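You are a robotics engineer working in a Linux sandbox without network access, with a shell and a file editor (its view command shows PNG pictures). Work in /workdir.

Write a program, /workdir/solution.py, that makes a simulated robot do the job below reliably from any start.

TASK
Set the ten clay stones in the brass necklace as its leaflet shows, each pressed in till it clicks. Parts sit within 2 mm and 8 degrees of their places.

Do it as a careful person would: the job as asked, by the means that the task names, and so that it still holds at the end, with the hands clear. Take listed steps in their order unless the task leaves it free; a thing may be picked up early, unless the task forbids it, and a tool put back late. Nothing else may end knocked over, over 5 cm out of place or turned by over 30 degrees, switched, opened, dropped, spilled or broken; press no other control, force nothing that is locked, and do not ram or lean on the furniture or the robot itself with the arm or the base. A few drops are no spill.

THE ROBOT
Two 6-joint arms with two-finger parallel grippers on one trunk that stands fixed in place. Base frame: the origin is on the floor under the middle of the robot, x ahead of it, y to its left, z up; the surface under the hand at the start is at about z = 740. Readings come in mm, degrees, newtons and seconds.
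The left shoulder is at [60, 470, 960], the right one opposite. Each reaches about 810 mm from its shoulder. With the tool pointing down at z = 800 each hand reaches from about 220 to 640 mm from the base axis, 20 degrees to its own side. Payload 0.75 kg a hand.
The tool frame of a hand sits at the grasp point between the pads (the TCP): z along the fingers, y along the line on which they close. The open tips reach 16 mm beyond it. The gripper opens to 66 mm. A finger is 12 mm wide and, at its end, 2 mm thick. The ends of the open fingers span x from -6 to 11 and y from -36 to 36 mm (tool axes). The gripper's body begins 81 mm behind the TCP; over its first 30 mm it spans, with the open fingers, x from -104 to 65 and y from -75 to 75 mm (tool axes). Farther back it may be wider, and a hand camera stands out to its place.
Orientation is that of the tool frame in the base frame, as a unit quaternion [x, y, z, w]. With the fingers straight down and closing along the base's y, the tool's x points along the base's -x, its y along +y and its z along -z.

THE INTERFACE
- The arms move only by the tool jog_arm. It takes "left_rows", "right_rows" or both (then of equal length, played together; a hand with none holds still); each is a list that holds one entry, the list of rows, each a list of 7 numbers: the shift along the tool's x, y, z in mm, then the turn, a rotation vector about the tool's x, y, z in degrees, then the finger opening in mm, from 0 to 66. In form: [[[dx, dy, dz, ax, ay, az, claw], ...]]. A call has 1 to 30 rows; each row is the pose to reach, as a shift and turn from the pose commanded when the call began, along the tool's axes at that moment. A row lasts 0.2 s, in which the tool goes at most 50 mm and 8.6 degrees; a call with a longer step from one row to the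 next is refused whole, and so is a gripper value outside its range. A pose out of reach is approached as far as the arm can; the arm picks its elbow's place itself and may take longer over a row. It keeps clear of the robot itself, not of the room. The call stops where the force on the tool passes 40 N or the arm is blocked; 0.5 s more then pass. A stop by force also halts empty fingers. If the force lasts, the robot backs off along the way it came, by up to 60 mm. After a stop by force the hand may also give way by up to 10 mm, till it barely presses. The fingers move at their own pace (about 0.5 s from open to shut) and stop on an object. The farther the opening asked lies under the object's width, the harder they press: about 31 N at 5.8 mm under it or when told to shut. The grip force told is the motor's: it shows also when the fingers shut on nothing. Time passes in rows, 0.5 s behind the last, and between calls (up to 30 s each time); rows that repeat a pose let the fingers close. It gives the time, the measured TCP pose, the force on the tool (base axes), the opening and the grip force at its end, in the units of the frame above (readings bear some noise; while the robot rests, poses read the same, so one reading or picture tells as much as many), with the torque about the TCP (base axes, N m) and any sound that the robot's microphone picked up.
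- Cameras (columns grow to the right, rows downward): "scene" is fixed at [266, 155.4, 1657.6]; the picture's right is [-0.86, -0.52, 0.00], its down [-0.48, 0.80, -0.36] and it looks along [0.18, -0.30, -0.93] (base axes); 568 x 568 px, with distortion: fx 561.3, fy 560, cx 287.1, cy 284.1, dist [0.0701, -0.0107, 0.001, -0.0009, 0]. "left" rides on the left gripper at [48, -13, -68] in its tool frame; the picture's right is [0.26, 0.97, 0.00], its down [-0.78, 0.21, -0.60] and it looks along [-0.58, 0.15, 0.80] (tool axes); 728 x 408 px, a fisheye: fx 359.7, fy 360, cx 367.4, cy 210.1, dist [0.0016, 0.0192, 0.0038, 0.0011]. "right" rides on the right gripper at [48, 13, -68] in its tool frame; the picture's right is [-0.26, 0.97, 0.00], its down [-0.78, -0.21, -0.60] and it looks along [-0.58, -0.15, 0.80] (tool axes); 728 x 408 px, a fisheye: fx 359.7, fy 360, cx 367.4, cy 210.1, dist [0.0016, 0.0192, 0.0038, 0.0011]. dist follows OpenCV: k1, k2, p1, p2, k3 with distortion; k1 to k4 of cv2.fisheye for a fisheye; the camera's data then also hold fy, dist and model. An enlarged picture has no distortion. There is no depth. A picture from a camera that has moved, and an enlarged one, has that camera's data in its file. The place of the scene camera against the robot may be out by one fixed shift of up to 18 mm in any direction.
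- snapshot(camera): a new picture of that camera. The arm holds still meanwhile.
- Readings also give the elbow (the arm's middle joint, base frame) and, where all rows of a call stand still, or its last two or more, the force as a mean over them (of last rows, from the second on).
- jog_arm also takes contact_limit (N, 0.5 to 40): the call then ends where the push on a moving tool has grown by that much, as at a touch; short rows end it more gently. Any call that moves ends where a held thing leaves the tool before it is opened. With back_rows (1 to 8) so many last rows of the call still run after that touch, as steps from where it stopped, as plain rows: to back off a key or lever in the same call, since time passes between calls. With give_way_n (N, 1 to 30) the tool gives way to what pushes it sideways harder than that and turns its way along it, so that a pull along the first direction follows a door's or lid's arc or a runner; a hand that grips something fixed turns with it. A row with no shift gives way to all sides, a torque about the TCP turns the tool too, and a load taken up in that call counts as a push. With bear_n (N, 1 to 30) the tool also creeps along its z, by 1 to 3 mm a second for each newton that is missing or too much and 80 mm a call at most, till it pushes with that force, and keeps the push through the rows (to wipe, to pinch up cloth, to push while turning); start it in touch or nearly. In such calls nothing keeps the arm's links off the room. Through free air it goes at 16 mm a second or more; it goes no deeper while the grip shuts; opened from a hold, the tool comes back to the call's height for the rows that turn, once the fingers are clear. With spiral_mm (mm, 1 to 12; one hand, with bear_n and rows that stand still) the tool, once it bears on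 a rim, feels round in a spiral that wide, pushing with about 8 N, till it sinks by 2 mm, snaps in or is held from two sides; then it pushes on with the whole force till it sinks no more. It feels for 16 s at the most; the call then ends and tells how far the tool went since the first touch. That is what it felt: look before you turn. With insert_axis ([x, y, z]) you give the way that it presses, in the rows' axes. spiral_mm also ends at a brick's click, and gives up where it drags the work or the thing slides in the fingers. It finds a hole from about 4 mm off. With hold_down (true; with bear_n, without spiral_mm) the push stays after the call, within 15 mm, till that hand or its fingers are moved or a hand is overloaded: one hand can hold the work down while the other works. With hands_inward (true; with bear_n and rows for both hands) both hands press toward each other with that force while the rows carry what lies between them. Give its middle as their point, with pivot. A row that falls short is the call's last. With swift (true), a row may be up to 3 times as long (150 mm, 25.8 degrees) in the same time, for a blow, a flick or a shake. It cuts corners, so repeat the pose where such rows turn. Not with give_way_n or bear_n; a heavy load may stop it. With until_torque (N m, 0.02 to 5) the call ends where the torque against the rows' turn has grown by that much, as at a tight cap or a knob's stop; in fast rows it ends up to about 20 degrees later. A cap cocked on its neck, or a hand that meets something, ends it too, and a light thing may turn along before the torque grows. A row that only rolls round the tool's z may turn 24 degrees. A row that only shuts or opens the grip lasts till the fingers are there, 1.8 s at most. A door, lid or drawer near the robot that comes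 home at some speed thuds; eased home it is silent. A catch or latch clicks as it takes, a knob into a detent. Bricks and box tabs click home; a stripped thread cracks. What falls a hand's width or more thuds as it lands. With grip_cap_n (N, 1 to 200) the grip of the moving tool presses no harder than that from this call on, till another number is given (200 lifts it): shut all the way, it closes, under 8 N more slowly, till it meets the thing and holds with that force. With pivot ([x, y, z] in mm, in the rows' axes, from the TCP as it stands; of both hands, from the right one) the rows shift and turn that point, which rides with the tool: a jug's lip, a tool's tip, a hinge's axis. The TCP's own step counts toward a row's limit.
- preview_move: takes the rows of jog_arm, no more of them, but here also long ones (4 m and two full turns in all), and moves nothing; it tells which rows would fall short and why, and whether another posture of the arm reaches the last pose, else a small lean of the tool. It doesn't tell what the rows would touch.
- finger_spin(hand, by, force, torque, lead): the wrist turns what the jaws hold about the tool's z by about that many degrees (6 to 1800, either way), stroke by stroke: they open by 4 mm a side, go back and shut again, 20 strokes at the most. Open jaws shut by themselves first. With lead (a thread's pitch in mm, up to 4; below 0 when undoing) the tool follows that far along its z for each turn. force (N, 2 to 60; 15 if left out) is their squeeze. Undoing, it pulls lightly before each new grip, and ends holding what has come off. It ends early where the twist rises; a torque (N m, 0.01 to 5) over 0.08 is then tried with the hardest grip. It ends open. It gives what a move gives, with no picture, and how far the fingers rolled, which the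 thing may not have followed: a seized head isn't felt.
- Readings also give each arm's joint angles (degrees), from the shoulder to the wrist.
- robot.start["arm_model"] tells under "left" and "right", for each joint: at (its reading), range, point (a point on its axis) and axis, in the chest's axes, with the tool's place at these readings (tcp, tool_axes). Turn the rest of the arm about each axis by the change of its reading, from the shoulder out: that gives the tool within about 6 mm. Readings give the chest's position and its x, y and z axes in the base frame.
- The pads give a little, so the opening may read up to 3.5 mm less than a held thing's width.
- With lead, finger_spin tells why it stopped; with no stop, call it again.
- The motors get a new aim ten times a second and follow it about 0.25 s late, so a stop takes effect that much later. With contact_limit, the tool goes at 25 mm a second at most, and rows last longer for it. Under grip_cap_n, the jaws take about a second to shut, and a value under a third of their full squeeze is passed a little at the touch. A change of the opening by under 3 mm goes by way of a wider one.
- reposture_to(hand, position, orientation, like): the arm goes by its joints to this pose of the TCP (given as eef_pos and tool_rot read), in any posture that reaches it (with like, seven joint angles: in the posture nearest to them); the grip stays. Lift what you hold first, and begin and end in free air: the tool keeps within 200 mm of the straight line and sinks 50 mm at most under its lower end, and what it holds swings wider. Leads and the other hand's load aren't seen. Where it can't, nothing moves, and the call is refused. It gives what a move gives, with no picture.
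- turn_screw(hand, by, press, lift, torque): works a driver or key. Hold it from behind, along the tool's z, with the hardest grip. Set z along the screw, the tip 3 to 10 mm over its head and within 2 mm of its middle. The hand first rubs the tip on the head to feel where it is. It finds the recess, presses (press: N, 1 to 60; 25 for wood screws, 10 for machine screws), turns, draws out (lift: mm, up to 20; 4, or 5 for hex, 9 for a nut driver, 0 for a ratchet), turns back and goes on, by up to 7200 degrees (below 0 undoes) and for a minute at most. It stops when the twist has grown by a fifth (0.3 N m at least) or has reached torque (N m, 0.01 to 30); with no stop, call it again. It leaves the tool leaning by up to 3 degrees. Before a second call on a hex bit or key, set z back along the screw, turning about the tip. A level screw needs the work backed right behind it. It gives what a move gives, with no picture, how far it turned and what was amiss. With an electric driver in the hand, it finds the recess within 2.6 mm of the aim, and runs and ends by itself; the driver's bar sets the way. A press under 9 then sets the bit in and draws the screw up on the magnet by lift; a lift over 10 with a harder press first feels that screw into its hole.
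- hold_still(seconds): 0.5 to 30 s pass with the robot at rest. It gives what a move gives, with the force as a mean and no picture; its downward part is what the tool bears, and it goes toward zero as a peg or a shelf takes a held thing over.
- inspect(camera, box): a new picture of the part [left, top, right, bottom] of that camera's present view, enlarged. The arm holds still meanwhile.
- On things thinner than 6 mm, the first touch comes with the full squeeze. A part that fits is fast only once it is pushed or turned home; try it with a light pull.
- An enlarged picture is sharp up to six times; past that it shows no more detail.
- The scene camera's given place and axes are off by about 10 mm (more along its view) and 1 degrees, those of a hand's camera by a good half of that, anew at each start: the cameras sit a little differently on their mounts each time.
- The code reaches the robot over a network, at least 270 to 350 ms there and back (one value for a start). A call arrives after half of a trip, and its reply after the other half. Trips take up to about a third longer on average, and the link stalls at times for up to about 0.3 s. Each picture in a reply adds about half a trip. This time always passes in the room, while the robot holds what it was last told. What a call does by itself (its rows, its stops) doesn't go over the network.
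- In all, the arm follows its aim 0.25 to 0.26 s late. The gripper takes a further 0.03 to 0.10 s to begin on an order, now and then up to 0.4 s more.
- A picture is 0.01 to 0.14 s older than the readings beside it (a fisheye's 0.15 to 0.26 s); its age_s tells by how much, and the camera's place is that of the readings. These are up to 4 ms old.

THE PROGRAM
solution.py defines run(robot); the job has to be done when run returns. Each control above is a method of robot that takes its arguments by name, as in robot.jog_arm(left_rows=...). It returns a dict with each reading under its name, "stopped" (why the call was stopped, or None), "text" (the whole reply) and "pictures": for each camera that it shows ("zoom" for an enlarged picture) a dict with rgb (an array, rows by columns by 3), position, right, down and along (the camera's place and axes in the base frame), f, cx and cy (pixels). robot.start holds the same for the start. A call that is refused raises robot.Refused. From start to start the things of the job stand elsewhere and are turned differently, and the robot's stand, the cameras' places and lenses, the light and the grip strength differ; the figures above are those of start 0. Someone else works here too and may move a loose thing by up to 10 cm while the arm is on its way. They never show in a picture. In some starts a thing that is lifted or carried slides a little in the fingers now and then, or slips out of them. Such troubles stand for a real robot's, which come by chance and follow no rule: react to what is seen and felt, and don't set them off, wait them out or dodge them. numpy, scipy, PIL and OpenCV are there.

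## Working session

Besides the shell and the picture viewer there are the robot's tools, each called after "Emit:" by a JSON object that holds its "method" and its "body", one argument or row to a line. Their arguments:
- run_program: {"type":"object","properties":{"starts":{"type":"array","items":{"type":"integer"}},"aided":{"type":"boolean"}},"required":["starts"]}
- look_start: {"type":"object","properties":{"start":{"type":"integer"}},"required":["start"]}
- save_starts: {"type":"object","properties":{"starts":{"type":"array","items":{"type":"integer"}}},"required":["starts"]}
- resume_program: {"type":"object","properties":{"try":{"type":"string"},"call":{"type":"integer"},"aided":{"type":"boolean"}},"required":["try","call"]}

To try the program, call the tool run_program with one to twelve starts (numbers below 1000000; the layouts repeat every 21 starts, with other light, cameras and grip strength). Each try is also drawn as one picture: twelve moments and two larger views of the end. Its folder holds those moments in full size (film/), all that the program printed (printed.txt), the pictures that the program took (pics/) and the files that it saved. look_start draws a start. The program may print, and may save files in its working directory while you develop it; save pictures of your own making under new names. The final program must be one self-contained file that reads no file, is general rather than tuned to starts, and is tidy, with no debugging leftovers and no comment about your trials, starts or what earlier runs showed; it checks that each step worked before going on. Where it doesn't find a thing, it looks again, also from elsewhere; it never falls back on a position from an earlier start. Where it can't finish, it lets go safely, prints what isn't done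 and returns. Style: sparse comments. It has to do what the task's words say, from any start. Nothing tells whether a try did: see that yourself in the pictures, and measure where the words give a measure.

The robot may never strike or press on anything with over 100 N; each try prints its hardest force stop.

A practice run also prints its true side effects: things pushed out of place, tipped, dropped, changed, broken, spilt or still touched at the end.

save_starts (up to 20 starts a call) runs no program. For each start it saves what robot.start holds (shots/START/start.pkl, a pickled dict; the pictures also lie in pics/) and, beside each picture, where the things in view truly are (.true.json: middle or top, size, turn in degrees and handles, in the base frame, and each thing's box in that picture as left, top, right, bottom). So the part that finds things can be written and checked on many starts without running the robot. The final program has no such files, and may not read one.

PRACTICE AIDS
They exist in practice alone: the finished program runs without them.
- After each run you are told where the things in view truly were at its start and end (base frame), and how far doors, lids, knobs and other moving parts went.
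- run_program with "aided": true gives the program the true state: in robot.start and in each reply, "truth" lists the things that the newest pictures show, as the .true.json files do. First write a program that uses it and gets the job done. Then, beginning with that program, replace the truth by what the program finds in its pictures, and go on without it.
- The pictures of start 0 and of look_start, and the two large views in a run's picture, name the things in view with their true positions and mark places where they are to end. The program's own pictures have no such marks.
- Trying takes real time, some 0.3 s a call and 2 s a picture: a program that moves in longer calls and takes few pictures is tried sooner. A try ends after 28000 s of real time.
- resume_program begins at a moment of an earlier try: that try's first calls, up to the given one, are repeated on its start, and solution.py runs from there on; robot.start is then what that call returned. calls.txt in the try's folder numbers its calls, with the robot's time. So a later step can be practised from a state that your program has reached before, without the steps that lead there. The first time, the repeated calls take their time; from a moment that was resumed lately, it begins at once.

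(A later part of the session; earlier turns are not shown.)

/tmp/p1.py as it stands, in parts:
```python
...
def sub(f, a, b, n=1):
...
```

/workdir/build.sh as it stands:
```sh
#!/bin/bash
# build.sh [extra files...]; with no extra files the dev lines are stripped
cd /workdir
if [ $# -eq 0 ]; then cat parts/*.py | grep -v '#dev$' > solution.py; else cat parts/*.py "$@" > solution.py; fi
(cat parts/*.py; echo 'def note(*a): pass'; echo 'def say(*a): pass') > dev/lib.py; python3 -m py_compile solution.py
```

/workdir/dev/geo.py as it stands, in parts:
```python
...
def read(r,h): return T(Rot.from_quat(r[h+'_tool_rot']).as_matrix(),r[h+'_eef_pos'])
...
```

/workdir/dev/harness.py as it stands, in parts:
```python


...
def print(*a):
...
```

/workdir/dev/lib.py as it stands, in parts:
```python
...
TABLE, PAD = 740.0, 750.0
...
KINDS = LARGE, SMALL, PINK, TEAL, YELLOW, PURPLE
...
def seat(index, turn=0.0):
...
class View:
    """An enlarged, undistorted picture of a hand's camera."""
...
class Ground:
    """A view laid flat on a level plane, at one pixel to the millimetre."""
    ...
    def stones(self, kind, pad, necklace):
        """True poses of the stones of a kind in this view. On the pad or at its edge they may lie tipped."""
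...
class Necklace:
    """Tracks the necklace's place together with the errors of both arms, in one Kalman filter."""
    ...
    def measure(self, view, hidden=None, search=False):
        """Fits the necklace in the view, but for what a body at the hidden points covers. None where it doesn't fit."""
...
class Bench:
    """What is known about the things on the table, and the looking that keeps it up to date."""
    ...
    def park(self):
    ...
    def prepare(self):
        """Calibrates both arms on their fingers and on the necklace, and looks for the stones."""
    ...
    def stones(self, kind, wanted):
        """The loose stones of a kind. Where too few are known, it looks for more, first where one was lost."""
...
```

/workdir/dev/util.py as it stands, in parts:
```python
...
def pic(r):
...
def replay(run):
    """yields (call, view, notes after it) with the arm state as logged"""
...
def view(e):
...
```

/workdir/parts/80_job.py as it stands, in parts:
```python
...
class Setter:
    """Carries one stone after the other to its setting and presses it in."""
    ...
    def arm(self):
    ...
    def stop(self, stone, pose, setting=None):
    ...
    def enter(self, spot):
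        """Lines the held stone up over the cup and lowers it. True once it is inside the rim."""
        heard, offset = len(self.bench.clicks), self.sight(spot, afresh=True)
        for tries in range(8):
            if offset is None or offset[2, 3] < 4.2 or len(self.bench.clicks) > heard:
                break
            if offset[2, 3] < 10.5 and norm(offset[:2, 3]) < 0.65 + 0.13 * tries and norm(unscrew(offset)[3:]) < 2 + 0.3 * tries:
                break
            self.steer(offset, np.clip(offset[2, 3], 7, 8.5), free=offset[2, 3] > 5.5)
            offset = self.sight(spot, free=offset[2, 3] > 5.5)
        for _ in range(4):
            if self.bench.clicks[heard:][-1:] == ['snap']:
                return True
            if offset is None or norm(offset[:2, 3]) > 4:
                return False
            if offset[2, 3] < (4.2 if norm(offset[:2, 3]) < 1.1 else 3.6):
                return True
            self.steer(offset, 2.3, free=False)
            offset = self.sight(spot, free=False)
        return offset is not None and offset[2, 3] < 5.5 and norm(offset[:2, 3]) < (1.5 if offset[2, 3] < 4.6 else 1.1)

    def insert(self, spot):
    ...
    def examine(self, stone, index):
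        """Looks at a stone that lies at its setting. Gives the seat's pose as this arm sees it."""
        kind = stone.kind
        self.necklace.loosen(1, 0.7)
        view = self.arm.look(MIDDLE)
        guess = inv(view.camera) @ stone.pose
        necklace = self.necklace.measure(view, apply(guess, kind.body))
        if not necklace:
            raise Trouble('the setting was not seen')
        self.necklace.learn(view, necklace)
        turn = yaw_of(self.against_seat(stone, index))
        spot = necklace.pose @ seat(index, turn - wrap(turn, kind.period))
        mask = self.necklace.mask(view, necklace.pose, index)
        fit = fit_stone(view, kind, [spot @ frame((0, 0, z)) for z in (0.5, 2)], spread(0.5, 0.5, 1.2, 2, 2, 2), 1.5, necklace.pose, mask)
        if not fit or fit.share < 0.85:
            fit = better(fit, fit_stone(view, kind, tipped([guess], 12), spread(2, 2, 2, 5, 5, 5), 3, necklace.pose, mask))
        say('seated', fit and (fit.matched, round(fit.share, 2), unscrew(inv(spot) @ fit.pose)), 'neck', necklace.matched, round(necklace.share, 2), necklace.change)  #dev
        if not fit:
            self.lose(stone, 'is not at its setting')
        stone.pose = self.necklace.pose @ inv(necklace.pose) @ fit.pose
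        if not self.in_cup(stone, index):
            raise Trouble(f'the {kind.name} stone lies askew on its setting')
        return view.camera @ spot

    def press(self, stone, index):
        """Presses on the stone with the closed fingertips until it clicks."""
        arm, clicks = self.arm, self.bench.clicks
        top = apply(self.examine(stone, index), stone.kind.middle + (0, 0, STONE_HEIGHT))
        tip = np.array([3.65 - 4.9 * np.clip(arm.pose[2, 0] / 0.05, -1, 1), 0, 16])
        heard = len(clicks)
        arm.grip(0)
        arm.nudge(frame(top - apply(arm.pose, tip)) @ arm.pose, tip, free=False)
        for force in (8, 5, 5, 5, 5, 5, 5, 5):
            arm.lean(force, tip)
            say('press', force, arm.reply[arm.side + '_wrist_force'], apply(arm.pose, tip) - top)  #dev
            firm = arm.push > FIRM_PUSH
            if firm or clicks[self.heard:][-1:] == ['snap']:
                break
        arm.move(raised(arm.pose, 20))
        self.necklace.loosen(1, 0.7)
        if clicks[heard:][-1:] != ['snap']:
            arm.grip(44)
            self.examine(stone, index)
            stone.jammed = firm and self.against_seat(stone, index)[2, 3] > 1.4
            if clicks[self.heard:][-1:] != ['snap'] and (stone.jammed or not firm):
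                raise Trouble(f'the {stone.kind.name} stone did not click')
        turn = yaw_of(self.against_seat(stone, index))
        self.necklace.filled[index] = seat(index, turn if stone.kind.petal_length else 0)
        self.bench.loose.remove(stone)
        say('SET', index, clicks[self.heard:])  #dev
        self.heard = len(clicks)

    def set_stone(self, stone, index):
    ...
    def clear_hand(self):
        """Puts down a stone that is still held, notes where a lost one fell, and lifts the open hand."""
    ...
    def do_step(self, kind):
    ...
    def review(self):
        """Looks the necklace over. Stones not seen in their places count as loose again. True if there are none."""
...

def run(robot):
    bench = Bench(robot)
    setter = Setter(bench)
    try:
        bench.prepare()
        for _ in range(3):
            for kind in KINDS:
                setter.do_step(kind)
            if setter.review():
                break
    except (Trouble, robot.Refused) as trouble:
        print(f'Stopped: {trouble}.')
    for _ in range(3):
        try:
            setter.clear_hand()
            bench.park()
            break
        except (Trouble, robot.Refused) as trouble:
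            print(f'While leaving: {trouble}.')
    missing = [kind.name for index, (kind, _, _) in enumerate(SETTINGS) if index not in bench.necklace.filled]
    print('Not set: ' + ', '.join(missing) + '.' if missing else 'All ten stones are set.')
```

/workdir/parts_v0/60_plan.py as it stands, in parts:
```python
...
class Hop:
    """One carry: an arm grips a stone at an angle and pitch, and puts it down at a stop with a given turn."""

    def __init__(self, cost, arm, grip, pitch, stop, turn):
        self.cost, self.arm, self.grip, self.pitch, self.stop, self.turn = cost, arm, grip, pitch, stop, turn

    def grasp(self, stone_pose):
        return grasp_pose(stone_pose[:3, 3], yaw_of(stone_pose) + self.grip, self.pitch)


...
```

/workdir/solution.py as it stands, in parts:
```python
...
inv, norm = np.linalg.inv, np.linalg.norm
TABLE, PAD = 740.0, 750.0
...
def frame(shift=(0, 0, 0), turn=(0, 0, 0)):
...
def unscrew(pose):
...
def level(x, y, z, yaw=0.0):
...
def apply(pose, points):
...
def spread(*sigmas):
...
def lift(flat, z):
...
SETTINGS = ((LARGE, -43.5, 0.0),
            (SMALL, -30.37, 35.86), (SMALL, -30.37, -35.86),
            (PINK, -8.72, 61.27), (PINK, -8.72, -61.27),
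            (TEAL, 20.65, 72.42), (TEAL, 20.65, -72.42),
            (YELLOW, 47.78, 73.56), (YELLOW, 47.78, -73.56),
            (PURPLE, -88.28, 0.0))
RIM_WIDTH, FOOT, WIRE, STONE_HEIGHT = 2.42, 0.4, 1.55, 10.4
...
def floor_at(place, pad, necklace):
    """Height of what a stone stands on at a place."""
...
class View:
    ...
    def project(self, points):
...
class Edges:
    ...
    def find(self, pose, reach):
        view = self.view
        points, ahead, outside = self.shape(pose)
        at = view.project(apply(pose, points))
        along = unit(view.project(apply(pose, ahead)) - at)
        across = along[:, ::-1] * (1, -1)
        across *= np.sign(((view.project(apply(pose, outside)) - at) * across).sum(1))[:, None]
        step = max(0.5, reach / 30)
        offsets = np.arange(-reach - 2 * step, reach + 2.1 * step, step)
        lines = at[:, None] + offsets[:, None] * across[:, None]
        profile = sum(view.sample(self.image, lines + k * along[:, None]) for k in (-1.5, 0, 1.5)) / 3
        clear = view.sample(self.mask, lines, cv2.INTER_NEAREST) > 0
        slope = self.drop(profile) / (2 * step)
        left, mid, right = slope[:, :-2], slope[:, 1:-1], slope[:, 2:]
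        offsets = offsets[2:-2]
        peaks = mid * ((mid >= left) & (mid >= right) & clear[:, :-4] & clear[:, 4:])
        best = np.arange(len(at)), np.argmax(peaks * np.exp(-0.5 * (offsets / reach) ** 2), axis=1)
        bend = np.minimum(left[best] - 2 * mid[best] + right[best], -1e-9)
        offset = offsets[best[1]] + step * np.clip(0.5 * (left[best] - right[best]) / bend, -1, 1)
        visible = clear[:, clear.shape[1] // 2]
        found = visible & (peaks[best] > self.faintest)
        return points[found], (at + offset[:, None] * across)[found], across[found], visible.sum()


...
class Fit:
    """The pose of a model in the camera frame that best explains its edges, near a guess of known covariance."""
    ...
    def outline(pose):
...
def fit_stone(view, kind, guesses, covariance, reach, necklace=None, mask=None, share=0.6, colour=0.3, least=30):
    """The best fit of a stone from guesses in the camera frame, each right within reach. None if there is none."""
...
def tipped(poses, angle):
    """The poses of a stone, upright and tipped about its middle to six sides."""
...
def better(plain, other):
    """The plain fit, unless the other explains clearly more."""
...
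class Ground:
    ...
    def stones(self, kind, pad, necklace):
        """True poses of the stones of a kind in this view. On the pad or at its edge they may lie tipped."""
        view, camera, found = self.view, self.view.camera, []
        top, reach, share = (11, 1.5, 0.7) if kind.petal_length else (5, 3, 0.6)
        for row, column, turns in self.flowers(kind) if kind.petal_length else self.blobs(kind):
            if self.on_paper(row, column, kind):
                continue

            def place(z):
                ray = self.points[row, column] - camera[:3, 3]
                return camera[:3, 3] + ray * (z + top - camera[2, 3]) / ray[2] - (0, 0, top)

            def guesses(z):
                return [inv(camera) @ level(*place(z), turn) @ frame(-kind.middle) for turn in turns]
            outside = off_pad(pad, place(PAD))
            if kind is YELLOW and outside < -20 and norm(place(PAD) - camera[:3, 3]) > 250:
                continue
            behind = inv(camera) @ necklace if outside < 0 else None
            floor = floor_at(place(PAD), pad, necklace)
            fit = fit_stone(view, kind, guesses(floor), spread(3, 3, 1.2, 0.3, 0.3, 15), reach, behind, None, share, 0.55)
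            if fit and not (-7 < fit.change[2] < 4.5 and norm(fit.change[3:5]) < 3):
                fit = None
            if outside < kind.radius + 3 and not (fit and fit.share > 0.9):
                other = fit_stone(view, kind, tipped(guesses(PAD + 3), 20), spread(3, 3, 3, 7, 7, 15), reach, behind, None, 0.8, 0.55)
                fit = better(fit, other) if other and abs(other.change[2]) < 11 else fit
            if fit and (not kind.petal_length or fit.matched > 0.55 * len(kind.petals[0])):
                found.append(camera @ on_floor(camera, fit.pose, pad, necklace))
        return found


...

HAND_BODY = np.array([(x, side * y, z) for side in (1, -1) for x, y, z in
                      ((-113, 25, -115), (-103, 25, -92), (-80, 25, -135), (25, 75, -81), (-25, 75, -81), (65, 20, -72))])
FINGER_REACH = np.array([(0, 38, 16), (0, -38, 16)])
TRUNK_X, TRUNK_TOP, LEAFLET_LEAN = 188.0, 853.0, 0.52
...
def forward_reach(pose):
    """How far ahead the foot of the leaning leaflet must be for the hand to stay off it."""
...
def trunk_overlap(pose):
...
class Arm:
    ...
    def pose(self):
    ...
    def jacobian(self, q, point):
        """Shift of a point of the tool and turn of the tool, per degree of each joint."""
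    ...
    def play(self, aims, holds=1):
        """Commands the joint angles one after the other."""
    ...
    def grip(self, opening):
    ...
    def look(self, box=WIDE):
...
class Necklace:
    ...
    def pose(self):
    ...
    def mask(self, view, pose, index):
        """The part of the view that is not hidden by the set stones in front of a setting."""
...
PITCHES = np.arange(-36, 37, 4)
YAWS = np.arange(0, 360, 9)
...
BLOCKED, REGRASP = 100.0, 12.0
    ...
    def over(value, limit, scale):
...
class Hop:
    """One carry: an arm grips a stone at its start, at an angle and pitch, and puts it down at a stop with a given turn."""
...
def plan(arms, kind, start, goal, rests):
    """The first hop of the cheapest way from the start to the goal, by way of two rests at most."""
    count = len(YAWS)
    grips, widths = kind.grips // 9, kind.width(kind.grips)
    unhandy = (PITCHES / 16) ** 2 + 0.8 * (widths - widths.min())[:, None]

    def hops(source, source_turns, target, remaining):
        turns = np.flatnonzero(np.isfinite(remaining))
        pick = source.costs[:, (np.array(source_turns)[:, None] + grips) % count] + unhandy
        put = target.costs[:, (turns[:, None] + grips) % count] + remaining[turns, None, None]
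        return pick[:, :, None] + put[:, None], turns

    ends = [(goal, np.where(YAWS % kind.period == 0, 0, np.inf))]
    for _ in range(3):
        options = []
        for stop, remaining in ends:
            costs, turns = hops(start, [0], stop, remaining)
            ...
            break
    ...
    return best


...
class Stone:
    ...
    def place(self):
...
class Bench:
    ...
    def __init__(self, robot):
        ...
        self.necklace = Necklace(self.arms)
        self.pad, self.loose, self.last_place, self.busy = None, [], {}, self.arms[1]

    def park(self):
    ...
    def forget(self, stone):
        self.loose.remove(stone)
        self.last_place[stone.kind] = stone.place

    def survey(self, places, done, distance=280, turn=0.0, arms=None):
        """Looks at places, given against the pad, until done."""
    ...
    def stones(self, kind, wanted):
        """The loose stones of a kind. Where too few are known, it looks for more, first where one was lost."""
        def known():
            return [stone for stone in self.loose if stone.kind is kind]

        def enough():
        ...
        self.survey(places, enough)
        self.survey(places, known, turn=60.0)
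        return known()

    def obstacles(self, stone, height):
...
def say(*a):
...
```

View /workdir/v/leaf.png

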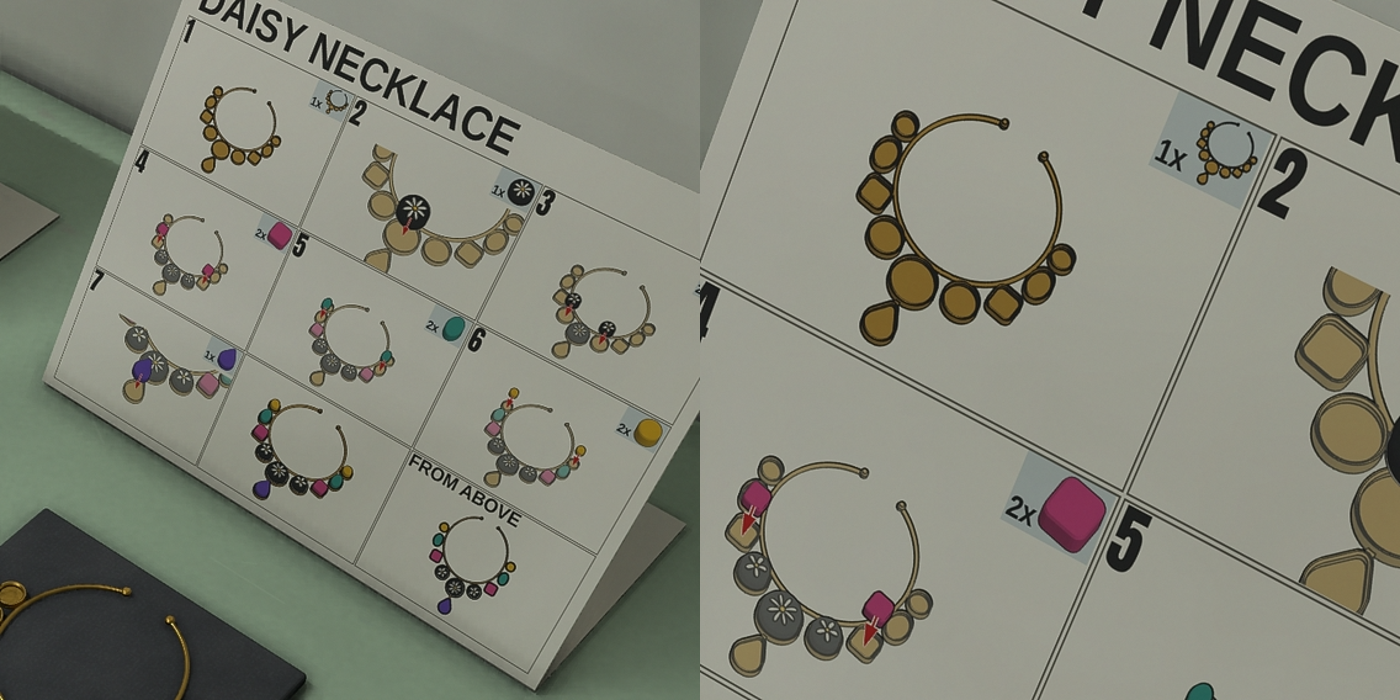

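```bash
cd /workdir && grep -h PRINT runs/01[35789]_*/said.txt | cut -d' ' -f4- | sed -E 's/(large daisy|small daisy|pink square|teal oval|yellow round|purple teardrop)/X/' | sort | uniq -c | sort -rn; grep -l "left the fingers" runs/*/said.txt; cat runs/019_start48/printed.txt | head
```

```text
     53 All ten stones are set.
     22 Trying again: the X stone is out of reach.
     22 Trying again: the X stone is not where it was.
     14 Trying again: the X stone was not seen in the fingers.
      9 Trying again: the X stone is not between the fingers.
      7 Trying again: the fingers did not get round the X stone.
      6 While leaving: the X stone was not seen in the fingers.
      5 Trying again: the X stone lies askew on its setting.
      4 Trying again: the X stone did not enter its setting.
      3 Stopped: the X stone is out of reach.
      3 Not set: X, purple teardrop.
      2 Stopped: the X stone was not seen in the fingers.
      2 Not set: X, yellow round, purple teardrop.
      1 Trying again: the right arm was stopped (stopped in row 2 (right hand): the held thing left the tool; the commanded pose is now the measured one).
      1 Trying again: the right arm fell short.
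      1 Trying again: the left arm was stopped (stopped in row 3 (left hand): the force on the tool passed its limit at 40 N (the readings are from after the stop); the commanded pose is now the measured one).
      1 Trying again: the left arm was stopped (stopped in row 2 (left hand): the force on the tool passed its limit at 40 N (the readings are from after the stop); the commanded pose is now the measured one).
      1 Trying again: the grip on the X stone failed.
      1 Trying again: the X stone did not click.
      1 Stopped: the X stone is not where it was.
      1 Stopped: the X stone is not between the fingers.
      1 Not set: X, yellow round, yellow round, purple teardrop.
      1 Not set: X, teal oval, teal oval, yellow round, yellow round, purple teardrop.
294 434s All ten stones are set.
```

```bash
cd /workdir && grep -n "held thing left" runs/*/said.txt | cut -c1-200; for r in 015 017 018 019; do echo $r; grep -H PRINT runs/${r}_*/said.txt | grep -v "All ten" | sed 's/runs\///; s/\/said.txt//' | cut -c1-150; done
```

```text
runs/015_start28/said.txt:20:44 86s    !! snap stopped in row 2 (right hand): the held thing left the tool; the commanded pose is now the measured one time_s: 86.0
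runs/015_start28/said.txt:32:44 86s PRINT Trying again: the right arm was stopped (stopped in row 2 (right hand): the held thing left the tool; the commanded pose is now the measured one).
015
015_start10:283 411s PRINT Trying again: the yellow round stone did not enter its setting.
015_start10:303 432s PRINT Trying again: the fingers did not get round the yellow round stone.
015_start28:44 86s PRINT Trying again: the right arm was stopped (stopped in row 2 (right hand): the held thing left the tool; the commanded pose is n
015_start28:273 410s PRINT Trying again: the yellow round stone is not where it was.
015_start32:34 70s PRINT Trying again: the large daisy stone is not where it was.
015_start35:262 395s PRINT Trying again: the left arm was stopped (stopped in row 3 (left hand): the force on the tool passed its limit at 40 N (the r
015_start6:135 196s PRINT Trying again: the pink square stone lies askew on its setting.
017
017_start21:137 222s PRINT Trying again: the right arm fell short.
017_start21:144 229s PRINT Trying again: the fingers did not get round the pink square stone.
017_start21:239 381s PRINT Trying again: the yellow round stone is not where it was.
017_start21:265 434s PRINT Trying again: the yellow round stone is not where it was.
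017_start21:285 476s PRINT Trying again: the yellow round stone is not where it was.
017_start21:305 516s PRINT Trying again: the yellow round stone is not where it was.
017_start21:325 556s PRINT Trying again: the yellow round stone is not where it was.
017_start21:351 609s PRINT Trying again: the yellow round stone is not where it was.
017_start21:377 663s PRINT Trying again: the yellow round stone is not where it was.
017_start21:397 704s PRINT Stopped: the yellow round stone is not where it was.
017_start21:400 714s PRINT Not set: yellow round, yellow round, purple teardrop.
017_start23:34 69s PRINT Trying again: the large daisy stone is not where it was.
017_start27:34 69s PRINT Trying again: the large daisy stone is not where it was.
017_start30:106 171s PRINT Trying again: the small daisy stone lies askew on its setting.
017_start30:116 191s PRINT Trying again: the grip on the small daisy stone failed.
017_start31:34 71s PRINT Trying again: the large daisy stone is not where it was.
017_start34:269 425s PRINT Trying again: the yellow round stone is not where it was.
017_start34:307 480s PRINT Trying again: the fingers did not get round the purple teardrop stone.
017_start37:89 138s PRINT Trying again: the small daisy stone is not where it was.
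018
018_start42:33 66s PRINT Trying again: the large daisy stone is not where it was.
018_start42:212 311s PRINT Trying again: the fingers did not get round the teal oval stone.
018_start42:287 400s PRINT Trying again: the teal oval stone did not enter its setting.
018_start42:363 484s PRINT Trying again: the teal oval stone did not enter its setting.
018_start42:406 534s PRINT Trying again: the yellow round stone is not between the fingers.
018_start42:413 544s PRINT Trying again: the yellow round stone is not between the fingers.
018_start46:55 99s PRINT Trying again: the small daisy stone is not where it was.
018_start49:280 429s PRINT Trying again: the fingers did not get round the yellow round stone.
018_start53:135 205s PRINT Trying again: the pink square stone is not where it was.
019
019_start47:219 304s PRINT Trying again: the yellow round stone is not where it was.
019_start70:220 370s PRINT Trying again: the teal oval stone lies askew on its setting.
019_start74:175 261s PRINT Trying again: the teal oval stone is not where it was.
019_start76:168 278s PRINT Trying again: the pink square stone did not click.
019_start91:261 408s PRINT Trying again: the yellow round stone is not where it was.
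```

```bash
cd /workdir && cp -r parts parts_v2 && cat /tmp/p1.py && grep -v '#dev$' -n parts/*.py | awk -F: '{l=$0; sub(/^[^:]*:[^:]*:/,"",l); if (length(l)>120) print length(l)": "$1":"$2": "l}'; python -m pyflakes --version; python -m flake8 --version; cat dev/util.py
```

```text
import re
def sub(f, a, b, n=1):
    p='/workdir/parts/'+f+'.py'; s=open(p).read()
    assert s.count(a)>=1, (f,a)
    assert n==0 or s.count(a)==n, (f,a,s.count(a))
    open(p,'w').write(s.replace(a,b))
123: parts/20_parts.py:5:     PROFILE = ((0.0, 0.9), (0.0, 7.8), (0.09, 8.45), (0.35, 9.07), (0.77, 9.6), (1.32, 10.0), (1.95, 10.27), (2.64, 10.36))
130: parts/30_vision.py:189:     pixels = view.project(apply(pose, lift(np.vstack([0.3 * kind.outline[::24], 0.65 * kind.outline[::12]]), STONE_HEIGHT)))[None]
122: parts/30_vision.py:322:             fit = fit_stone(view, kind, guesses(floor), spread(3, 3, 1.2, 0.3, 0.3, 15), reach, behind, None, share, 0.55)
134: parts/30_vision.py:326:                 other = fit_stone(view, kind, tipped(guesses(PAD + 3), 20), spread(3, 3, 3, 7, 7, 15), reach, behind, None, 0.8, 0.55)
122: parts/40_arm.py:20:                       ((-113, 25, -115), (-103, 25, -92), (-80, 25, -135), (25, 75, -81), (-25, 75, -81), (65, 20, -72))])
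121: parts/40_arm.py:206:         self.play([self.aim - np.degrees(self.jacobian(self.joints, point)[2]) / 1000 * force / self.STIFFNESS], holds=2)
127: parts/40_arm.py:252:         tries = [Fit(edges, inv(frame(shift) @ self.given_mount), spread(6, 6, 6, 0.7, 0.7, 0.7), (50, 35, 22, 14, 8, 4, 2, 2))
121: parts/60_plan.py:25:     blocked = (reach > 601) | (q < (-175, -100, 0, -100, 18, -162)).any(-1) | (q > (175, 71, 175, 100, 120, 162)).any(-1)
127: parts/60_plan.py:26:     return (BLOCKED * blocked + over(reach, 565, 14) + over(q[..., 1], 63, 2) + over(45, q[..., 4], 9) + (q[..., 5] / 150) ** 2
124: parts/60_plan.py:68:     """One carry: an arm grips a stone at its start, at an angle and pitch, and puts it down at a stop with a given turn."""
121: parts/60_plan.py:103:             options.append(Hop(costs.min(), arms[arm], start, kind.grips[grip], PITCHES[pitch], stop, YAWS[turns[turn]]))
125: parts/60_plan.py:107:         ends = ends[:1] + [(rest, REGRASP + np.min([hops(rest, range(count), *end)[0].min((0, 2, 3, 4)) for end in ends], 0))
124: parts/80_job.py:30:         return [self.stop(stone, pose) for pose in poses if norm(taken - pose[:2, 3], axis=1).min() > stone.kind.radius + 2]
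128: parts/80_job.py:145:             guesses = tipped([self.held], 12) + [self.held @ frame(shift) for shift in 2.5 * np.vstack([np.eye(3), -np.eye(3)])]
141: parts/80_job.py:150:         elif fit and fit.share > self.clarity - (0.04 if at_rim else 0.1) and norm(apply(fit.pose - self.held, kind.body), axis=1).max() > 1:
129: parts/80_job.py:178:             if offset[2, 3] < 10.5 and norm(offset[:2, 3]) < 0.65 + 0.13 * tries and norm(unscrew(offset)[3:]) < 2 + 0.3 * tries:
138: parts/80_job.py:242:         fit = fit_stone(view, kind, [spot @ frame((0, 0, z)) for z in (0.5, 2)], spread(0.5, 0.5, 1.2, 2, 2, 2), 1.5, necklace.pose, mask)
123: parts/80_job.py:244:             fit = better(fit, fit_stone(view, kind, tipped([guess], 12), spread(2, 2, 2, 5, 5, 5), 3, necklace.pose, mask))
127: parts/80_job.py:336:                 fit = fit_stone(view, SETTINGS[index][0], [necklace.pose @ filled[index]], spread(0.5, 0.5, 0.7, 1, 1, 2), 1.5,
import sys,pickle,glob; sys.path.insert(0,'/workdir/dev')
from lib import *
np.set_printoptions(suppress=True, linewidth=220, precision=2)
def load(run):
    L=pickle.load(open(sorted(glob.glob(f'/workdir/runs/{run}*/log.pkl'))[0],'rb')); return L
def pic(r):
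    p=dict(r['pictures']['zoom'])
    if p['rgb'].ndim<3: p['rgb']=cv2.imdecode(p['rgb'],1)
    return p
class Fake:
    def __init__(s,L): s.start=L[0][2]
def draw(v,pts,im=None,col=(0,0,255),size=None):
    if im is None: im=np.ascontiguousarray(np.clip(255*(v.rgb[...,::-1]/255)**.7,0,255).astype('u1'))
    for u in v.project(pts): cv2.circle(im,tuple(int(round(x*8)) for x in np.clip(u,-9000,9000)),10,col,-1,cv2.LINE_AA,3)
    return im
def sheet(ims,cols,w,name='v/a.png'):
    ims=[cv2.resize(i,(w,w),interpolation=cv2.INTER_AREA) for i in ims]; ims+=[0*ims[0]]*(-len(ims)%cols)
    cv2.imwrite('/workdir/'+name,np.vstack([np.hstack(ims[i:i+cols]) for i in range(0,len(ims),cols)]))

def replay(run):
    """yields (call, view, notes after it) with the arm state as logged"""
    L=load(run); arms={s:Arm(Fake(L),s,[]) for s in('left','right')}; i=0; out={}; cur=None
    for j,(n,k,r) in enumerate(L):
        if n not in('note','start'): i+=1; cur=None
        if n=='inspect':
            cur=out[i]=dict(pic=r,side=k['camera'],box=k['box'],notes=[],arms=arms)
        elif n=='note' and cur is not None and k!='follow':
            if k=='look': cur['look']=r
            else: cur['notes'].append((k,r))
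    return L,out
def view(e):
    import copy
    a=copy.copy(e['arms'][e['side']]); _,a.joints,a.errors,a.mount,a.gain,a.width,a.aim=e['look'][:7]
    return View(pic(e['pic']),a)
def notes(e,k): return [r for kk,r in e['notes'] if kk==k]
python3.13: No module named pyflakes
python3.13: No module named flake8
```

```bash
cd /workdir && cat > /tmp/e5.py <<'E'
import sys; sys.path.insert(0,'/tmp')
from p1 import sub
sub('20_parts', """    PROFILE = ((0.0, 0.9), (0.0, 7.8), (0.09, 8.45), (0.35, 9.07), (0.77, 9.6), (1.32, 10.0), (1.95, 10.27), (2.64, 10.36))
""", """    PROFILE = ((0.0, 0.9), (0.0, 7.8), (0.09, 8.45), (0.35, 9.07),
               (0.77, 9.6), (1.32, 10.0), (1.95, 10.27), (2.64, 10.36))
""")
sub('30_vision', """    pixels = view.project(apply(pose, lift(np.vstack([0.3 * kind.outline[::24], 0.65 * kind.outline[::12]]), STONE_HEIGHT)))[None]
""", """    top = lift(np.vstack([0.3 * kind.outline[::24], 0.65 * kind.outline[::12]]), STONE_HEIGHT)
    pixels = view.project(apply(pose, top))[None]
""")
sub('30_vision', """        points, ahead, outside = self.shape(pose)
""", """        points, ahead, outside = self.shape(pose)
        if not len(points):
            return points, points[:, :2], points[:, :2], 0
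""")
sub('30_vision', """            def guesses(z):
                return [inv(camera) @ level(*place(z), turn) @ frame(-kind.middle) for turn in turns]
""", """            def guesses(z):
                return [inv(camera) @ level(*place(z), turn) @ frame(-kind.middle) for turn in turns]

""")
sub('30_vision', """            floor = floor_at(place(PAD), pad, necklace)
            fit = fit_stone(view, kind, guesses(floor), spread(3, 3, 1.2, 0.3, 0.3, 15), reach, behind, None, share, 0.55)
""", """            upright = guesses(floor_at(place(PAD), pad, necklace))
            fit = fit_stone(view, kind, upright, spread(3, 3, 1.2, 0.3, 0.3, 15), reach, behind,
                            share=share, colour=0.55)
""")
sub('30_vision', """                other = fit_stone(view, kind, tipped(guesses(PAD + 3), 20), spread(3, 3, 3, 7, 7, 15), reach, behind, None, 0.8, 0.55)
""", """                other = fit_stone(view, kind, tipped(guesses(PAD + 3), 20), spread(3, 3, 3, 7, 7, 15), reach, behind,
                                  share=0.8, colour=0.55)
""")
sub('40_arm', """HAND_BODY = np.array([(x, side * y, z) for side in (1, -1) for x, y, z in
                      ((-113, 25, -115), (-103, 25, -92), (-80, 25, -135), (25, 75, -81), (-25, 75, -81), (65, 20, -72))])
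""", """HAND_SIDE = np.array([(-113, 25, -115), (-103, 25, -92), (-80, 25, -135), (25, 75, -81), (-25, 75, -81), (65, 20, -72)])
HAND_BODY = np.vstack([HAND_SIDE, HAND_SIDE * (1, -1, 1)])
""")
sub('40_arm', """        self.play([self.aim - np.degrees(self.jacobian(self.joints, point)[2]) / 1000 * force / self.STIFFNESS], holds=2)
""", """        torques = -np.degrees(self.jacobian(self.joints, point)[2]) / 1000 * force
        self.play([self.aim + torques / self.STIFFNESS], holds=2)
""")
sub('40_arm', """        tries = [Fit(edges, inv(frame(shift) @ self.given_mount), spread(6, 6, 6, 0.7, 0.7, 0.7), (50, 35, 22, 14, 8, 4, 2, 2))
""", """        covariance, reaches = spread(6, 6, 6, 0.7, 0.7, 0.7), (50, 35, 22, 14, 8, 4, 2, 2)
        tries = [Fit(edges, inv(frame(shift) @ self.given_mount), covariance, reaches)
""")
sub('60_plan', """    blocked = (reach > 601) | (q < (-175, -100, 0, -100, 18, -162)).any(-1) | (q > (175, 71, 175, 100, 120, 162)).any(-1)
    return (BLOCKED * blocked + over(reach, 565, 14) + over(q[..., 1], 63, 2) + over(45, q[..., 4], 9) + (q[..., 5] / 150) ** 2
            + over(forward_reach(poses), fence, 4) + over(trunk_overlap(poses), 0, 3)
""", """    beyond = (q < (-175, -100, 0, -100, 18, -162)) | (q > (175, 71, 175, 100, 120, 162))
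    return (BLOCKED * (beyond.any(-1) | (reach > 601)) + over(reach, 565, 14)
            + over(q[..., 1], 63, 2) + over(45, q[..., 4], 9) + (q[..., 5] / 150) ** 2
            + over(forward_reach(poses), fence, 4) + over(trunk_overlap(poses), 0, 3)
""")
sub('60_plan', '''"""One carry: an arm grips a stone at its start, at an angle and pitch, and puts it down at a stop with a given turn."""''',
 '''"""One carry: an arm grips a stone at an angle and pitch, and puts it down at a stop with a given turn."""''')
sub('60_plan', """            options.append(Hop(costs.min(), arms[arm], start, kind.grips[grip], PITCHES[pitch], stop, YAWS[turns[turn]]))
""", """            options.append(Hop(costs.min(), arms[arm], start, kind.grips[grip], PITCHES[pitch],
                               stop, YAWS[turns[turn]]))
""")
sub('60_plan', """    ends = [(goal,""", """    def onward(rest, ends):
        return REGRASP + np.min([hops(rest, range(count), *end)[0].min((0, 2, 3, 4)) for end in ends], 0)

    ends = [(goal,""")
sub('60_plan', """        ends = ends[:1] + [(rest, REGRASP + np.min([hops(rest, range(count), *end)[0].min((0, 2, 3, 4)) for end in ends], 0))
                           for rest in rests]
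""", """        ends = ends[:1] + [(rest, onward(rest, ends)) for rest in rests]
""")
# bench
sub('70_bench', """        self.pad, self.loose, self.last_place, self.busy = None, [], {}, self.arms[1]
""", """        self.pad, self.busy = None, self.arms[1]
        self.loose, self.missed, self.last_place = [], [], {}

    def clicked(self, since):
        \"\"\"Whether a click that still holds was heard after so many sounds.\"\"\"
        return self.clicks[since:][-1:] == ['snap']
""")
sub('70_bench', """        self.loose.remove(stone)
        self.last_place[stone.kind] = stone.place
""", """        self.loose = [each for each in self.loose if each is not stone]
        self.missed.append(stone)
        self.last_place[stone.kind] = stone.place

    def misses(self, stone):
        \"\"\"How often a stone like this one was not found at its place on a closer look.\"\"\"
        return sum(each.kind is stone.kind and norm((each.place - stone.place)[:2]) < 12 for each in self.missed)
""")
sub('70_bench', """        def known():
            return [stone for stone in self.loose if stone.kind is kind]
""", """        def known(misses=1):
            return [stone for stone in self.loose if stone.kind is kind and self.misses(stone) <= misses]
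""")
sub('70_bench', """        self.survey(places, known, turn=60.0)
        return known()
""", """        self.survey(places, lambda: known(np.inf), turn=60.0)
        return known() or known(np.inf)
""")
# job
sub('80_job', """        return [self.stop(stone, pose) for pose in poses if norm(taken - pose[:2, 3], axis=1).min() > stone.kind.radius + 2]
""", """        free = [pose for pose in poses if norm(taken - pose[:2, 3], axis=1).min() > stone.kind.radius + 2]
        return [self.stop(stone, pose) for pose in free]
""")
sub('80_job', """            guesses = tipped([self.held], 12) + [self.held @ frame(shift) for shift in 2.5 * np.vstack([np.eye(3), -np.eye(3)])]
""", """            shifts = 2.5 * np.vstack([np.eye(3), -np.eye(3)])
            guesses = tipped([self.held], 12) + [self.held @ frame(shift) for shift in shifts]
""")
sub('80_job', """        elif fit and fit.share > self.clarity - (0.04 if at_rim else 0.1) and norm(apply(fit.pose - self.held, kind.body), axis=1).max() > 1:
""", """        elif (fit and fit.share > self.clarity - (0.04 if at_rim else 0.1)
              and norm(apply(fit.pose, kind.body) - apply(self.held, kind.body), axis=1).max() > 1):
""")
sub('80_job', """            if offset[2, 3] < 10.5 and norm(offset[:2, 3]) < 0.65 + 0.13 * tries and norm(unscrew(offset)[3:]) < 2 + 0.3 * tries:
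                break
""", """            aligned = norm(offset[:2, 3]) < 0.65 + 0.13 * tries and norm(unscrew(offset)[3:]) < 2 + 0.3 * tries
            if aligned and offset[2, 3] < 10.5:
                break
""")
sub('80_job', "if self.bench.clicks[heard:][-1:] == ['snap']:", "if self.bench.clicked(heard):")
sub('80_job', """        fit = fit_stone(view, kind, [spot @ frame((0, 0, z)) for z in (0.5, 2)], spread(0.5, 0.5, 1.2, 2, 2, 2), 1.5, necklace.pose, mask)
        if not fit or fit.share < 0.85:
            fit = better(fit, fit_stone(view, kind, tipped([guess], 12), spread(2, 2, 2, 5, 5, 5), 3, necklace.pose, mask))
""", """        seated = [spot @ frame((0, 0, z)) for z in (0.5, 2)]
        fit = fit_stone(view, kind, seated, spread(0.5, 0.5, 1.2, 2, 2, 2), 1.5, necklace.pose, mask)
        if not fit or fit.share < 0.85:
            askew = fit_stone(view, kind, tipped([guess], 12), spread(2, 2, 2, 5, 5, 5), 3, necklace.pose, mask)
            fit = better(fit, askew)
""")
sub('80_job', "        arm, clicks = self.arm, self.bench.clicks\n", "        arm, bench = self.arm, self.bench\n")
sub('80_job', "        heard = len(clicks)\n        arm.grip(0)", "        heard = len(bench.clicks)\n        arm.grip(0)")
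sub('80_job', "if firm or clicks[self.heard:][-1:] == ['snap']:", "if firm or bench.clicked(self.heard):")
sub('80_job', "if clicks[heard:][-1:] != ['snap']:", "if not bench.clicked(heard):")
sub('80_job', "if clicks[self.heard:][-1:] != ['snap'] and (stone.jammed or not firm):", "if not bench.clicked(self.heard) and (stone.jammed or not firm):")
sub('80_job', """        self.bench.loose.remove(stone)
        say('SET', index, clicks[self.heard:])  #dev
        self.heard = len(clicks)
""", """        bench.loose.remove(stone)
        say('SET', index, bench.clicks[self.heard:])  #dev
        self.heard = len(bench.clicks)
""")
sub('80_job', """                fit = fit_stone(view, SETTINGS[index][0], [necklace.pose @ filled[index]], spread(0.5, 0.5, 0.7, 1, 1, 2), 1.5,
                                necklace.pose, self.necklace.mask(view, necklace.pose, index))
""", """                mask = self.necklace.mask(view, necklace.pose, index)
                fit = fit_stone(view, SETTINGS[index][0], [necklace.pose @ filled[index]],
                                spread(0.5, 0.5, 0.7, 1, 1, 2), 1.5, necklace.pose, mask)
""")
E
python /tmp/e5.py && ./build.sh && awk 'length>120' solution.py; grep -n "heard" parts/80_job.py
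```

```text
17:        self.heard = 0
177:        heard, offset = len(self.bench.clicks), self.sight(spot, afresh=True)
179:            if offset is None or offset[2, 3] < 4.2 or len(self.bench.clicks) > heard:
187:            if self.bench.clicked(heard):
264:        heard = len(bench.clicks)
271:            if firm or bench.clicked(self.heard):
275:        if not bench.clicked(heard):
279:            if not bench.clicked(self.heard) and (stone.jammed or not firm):
284:        say('SET', index, bench.clicks[self.heard:])  #dev
285:        self.heard = len(bench.clicks)
```

```bash
cd /workdir && cat > /tmp/e6.py <<'E'
import sys; sys.path.insert(0,'/tmp')
from p1 import sub
s=open('/workdir/parts/80_job.py').read()
i=s.index('\n\ndef run(robot):')
s=s[:i]+'''
    def do_job(self):
        self.bench.prepare()
        for _ in range(3):
            for kind in KINDS:
                self.do_step(kind)
            if self.review():
                return


def run(robot):
    bench = Bench(robot)
    setter = Setter(bench)
    try:
        setter.do_job()
    except (Trouble, robot.Refused) as trouble:
        print(f'Stopped: {trouble}.')
    for _ in range(3):
        try:
            setter.clear_hand()
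            bench.park()
            break
        except (Trouble, robot.Refused) as trouble:
            print(f'While leaving: {trouble}.')
    missing = [kind.name for index, (kind, _, _) in enumerate(SETTINGS) if index not in bench.necklace.filled]
    print('Not set: ' + ', '.join(missing) + '.' if missing else 'All ten stones are set.')
'''
open('/workdir/parts/80_job.py','w').write(s)
E
python /tmp/e6.py && ./build.sh && cat > dev/t52.py <<'E'
from util import *
import time
L,out=replay('019_start48')
ks=sorted(out)
e=out[ks[2]]
print(e['box'],[k for k,_ in e['notes']])
for name in ('blank','noise','black','white'):
    import copy
    a=copy.copy(e['arms'][e['side']]); _,a.joints,a.errors,a.mount,a.gain,a.width,a.aim=e['look'][:7]
    p=pic(e['pic']); sh=p['rgb'].shape
    p['rgb']={'blank':np.full(sh,(100,120,100),'u1'),'noise':np.random.randint(0,255,sh,'u1'),'black':np.zeros(sh,'u1'),'white':np.full(sh,255,'u1')}[name]
    v=View(p,a); N=Necklace([a,copy.copy(a)])
    t=time.time()
    print(name, N.measure(v,None,search=True), N.measure(v), end=' ')
    N.place+=(0,900,0); N.filled={0:seat(0),3:seat(3)}
    print(N.measure(v), N.measure(v,search=True), end=' ')
    N.place-=(0,900,0)
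    g=Ground(v,N.pose[:3,3],200,TABLE+6)
    print([len(g.stones(k,N.pose,N.pose)) for k in KINDS], [fit_stone(v,k,[inv(v.camera)@level(450,y,TABLE)],spread(3,3,3,1,1,1),3) for k in KINDS for y in (0,2000)], time.time()-t)
E
cd dev && python t52.py
```

```text
[160, 0, 568, 408] ['neckfit']
blank None None None None [0, 0, 0, 0, 0, 0] [None, None, None, None, None, None, None, None, None, None, None, None] 1.207836627960205
noise None <lib.Fit object at 0x7f7a76b65be0> None None [0, 0, 0, 0, 0, 0] [None, None, None, None, None, None, None, None, None, None, None, None] 1.046628713607788
black None None None None [0, 0, 0, 0, 0, 0] [None, None, None, None, None, None, None, None, None, None, None, None] 1.002194881439209
white None None None None [0, 0, 0, 0, 0, 0] [None, None, None, None, None, None, None, None, None, None, None, None] 0.9996812343597412
```

```bash
cd /workdir && ./build.sh dev/harness.py
```

```text
(no output)
```

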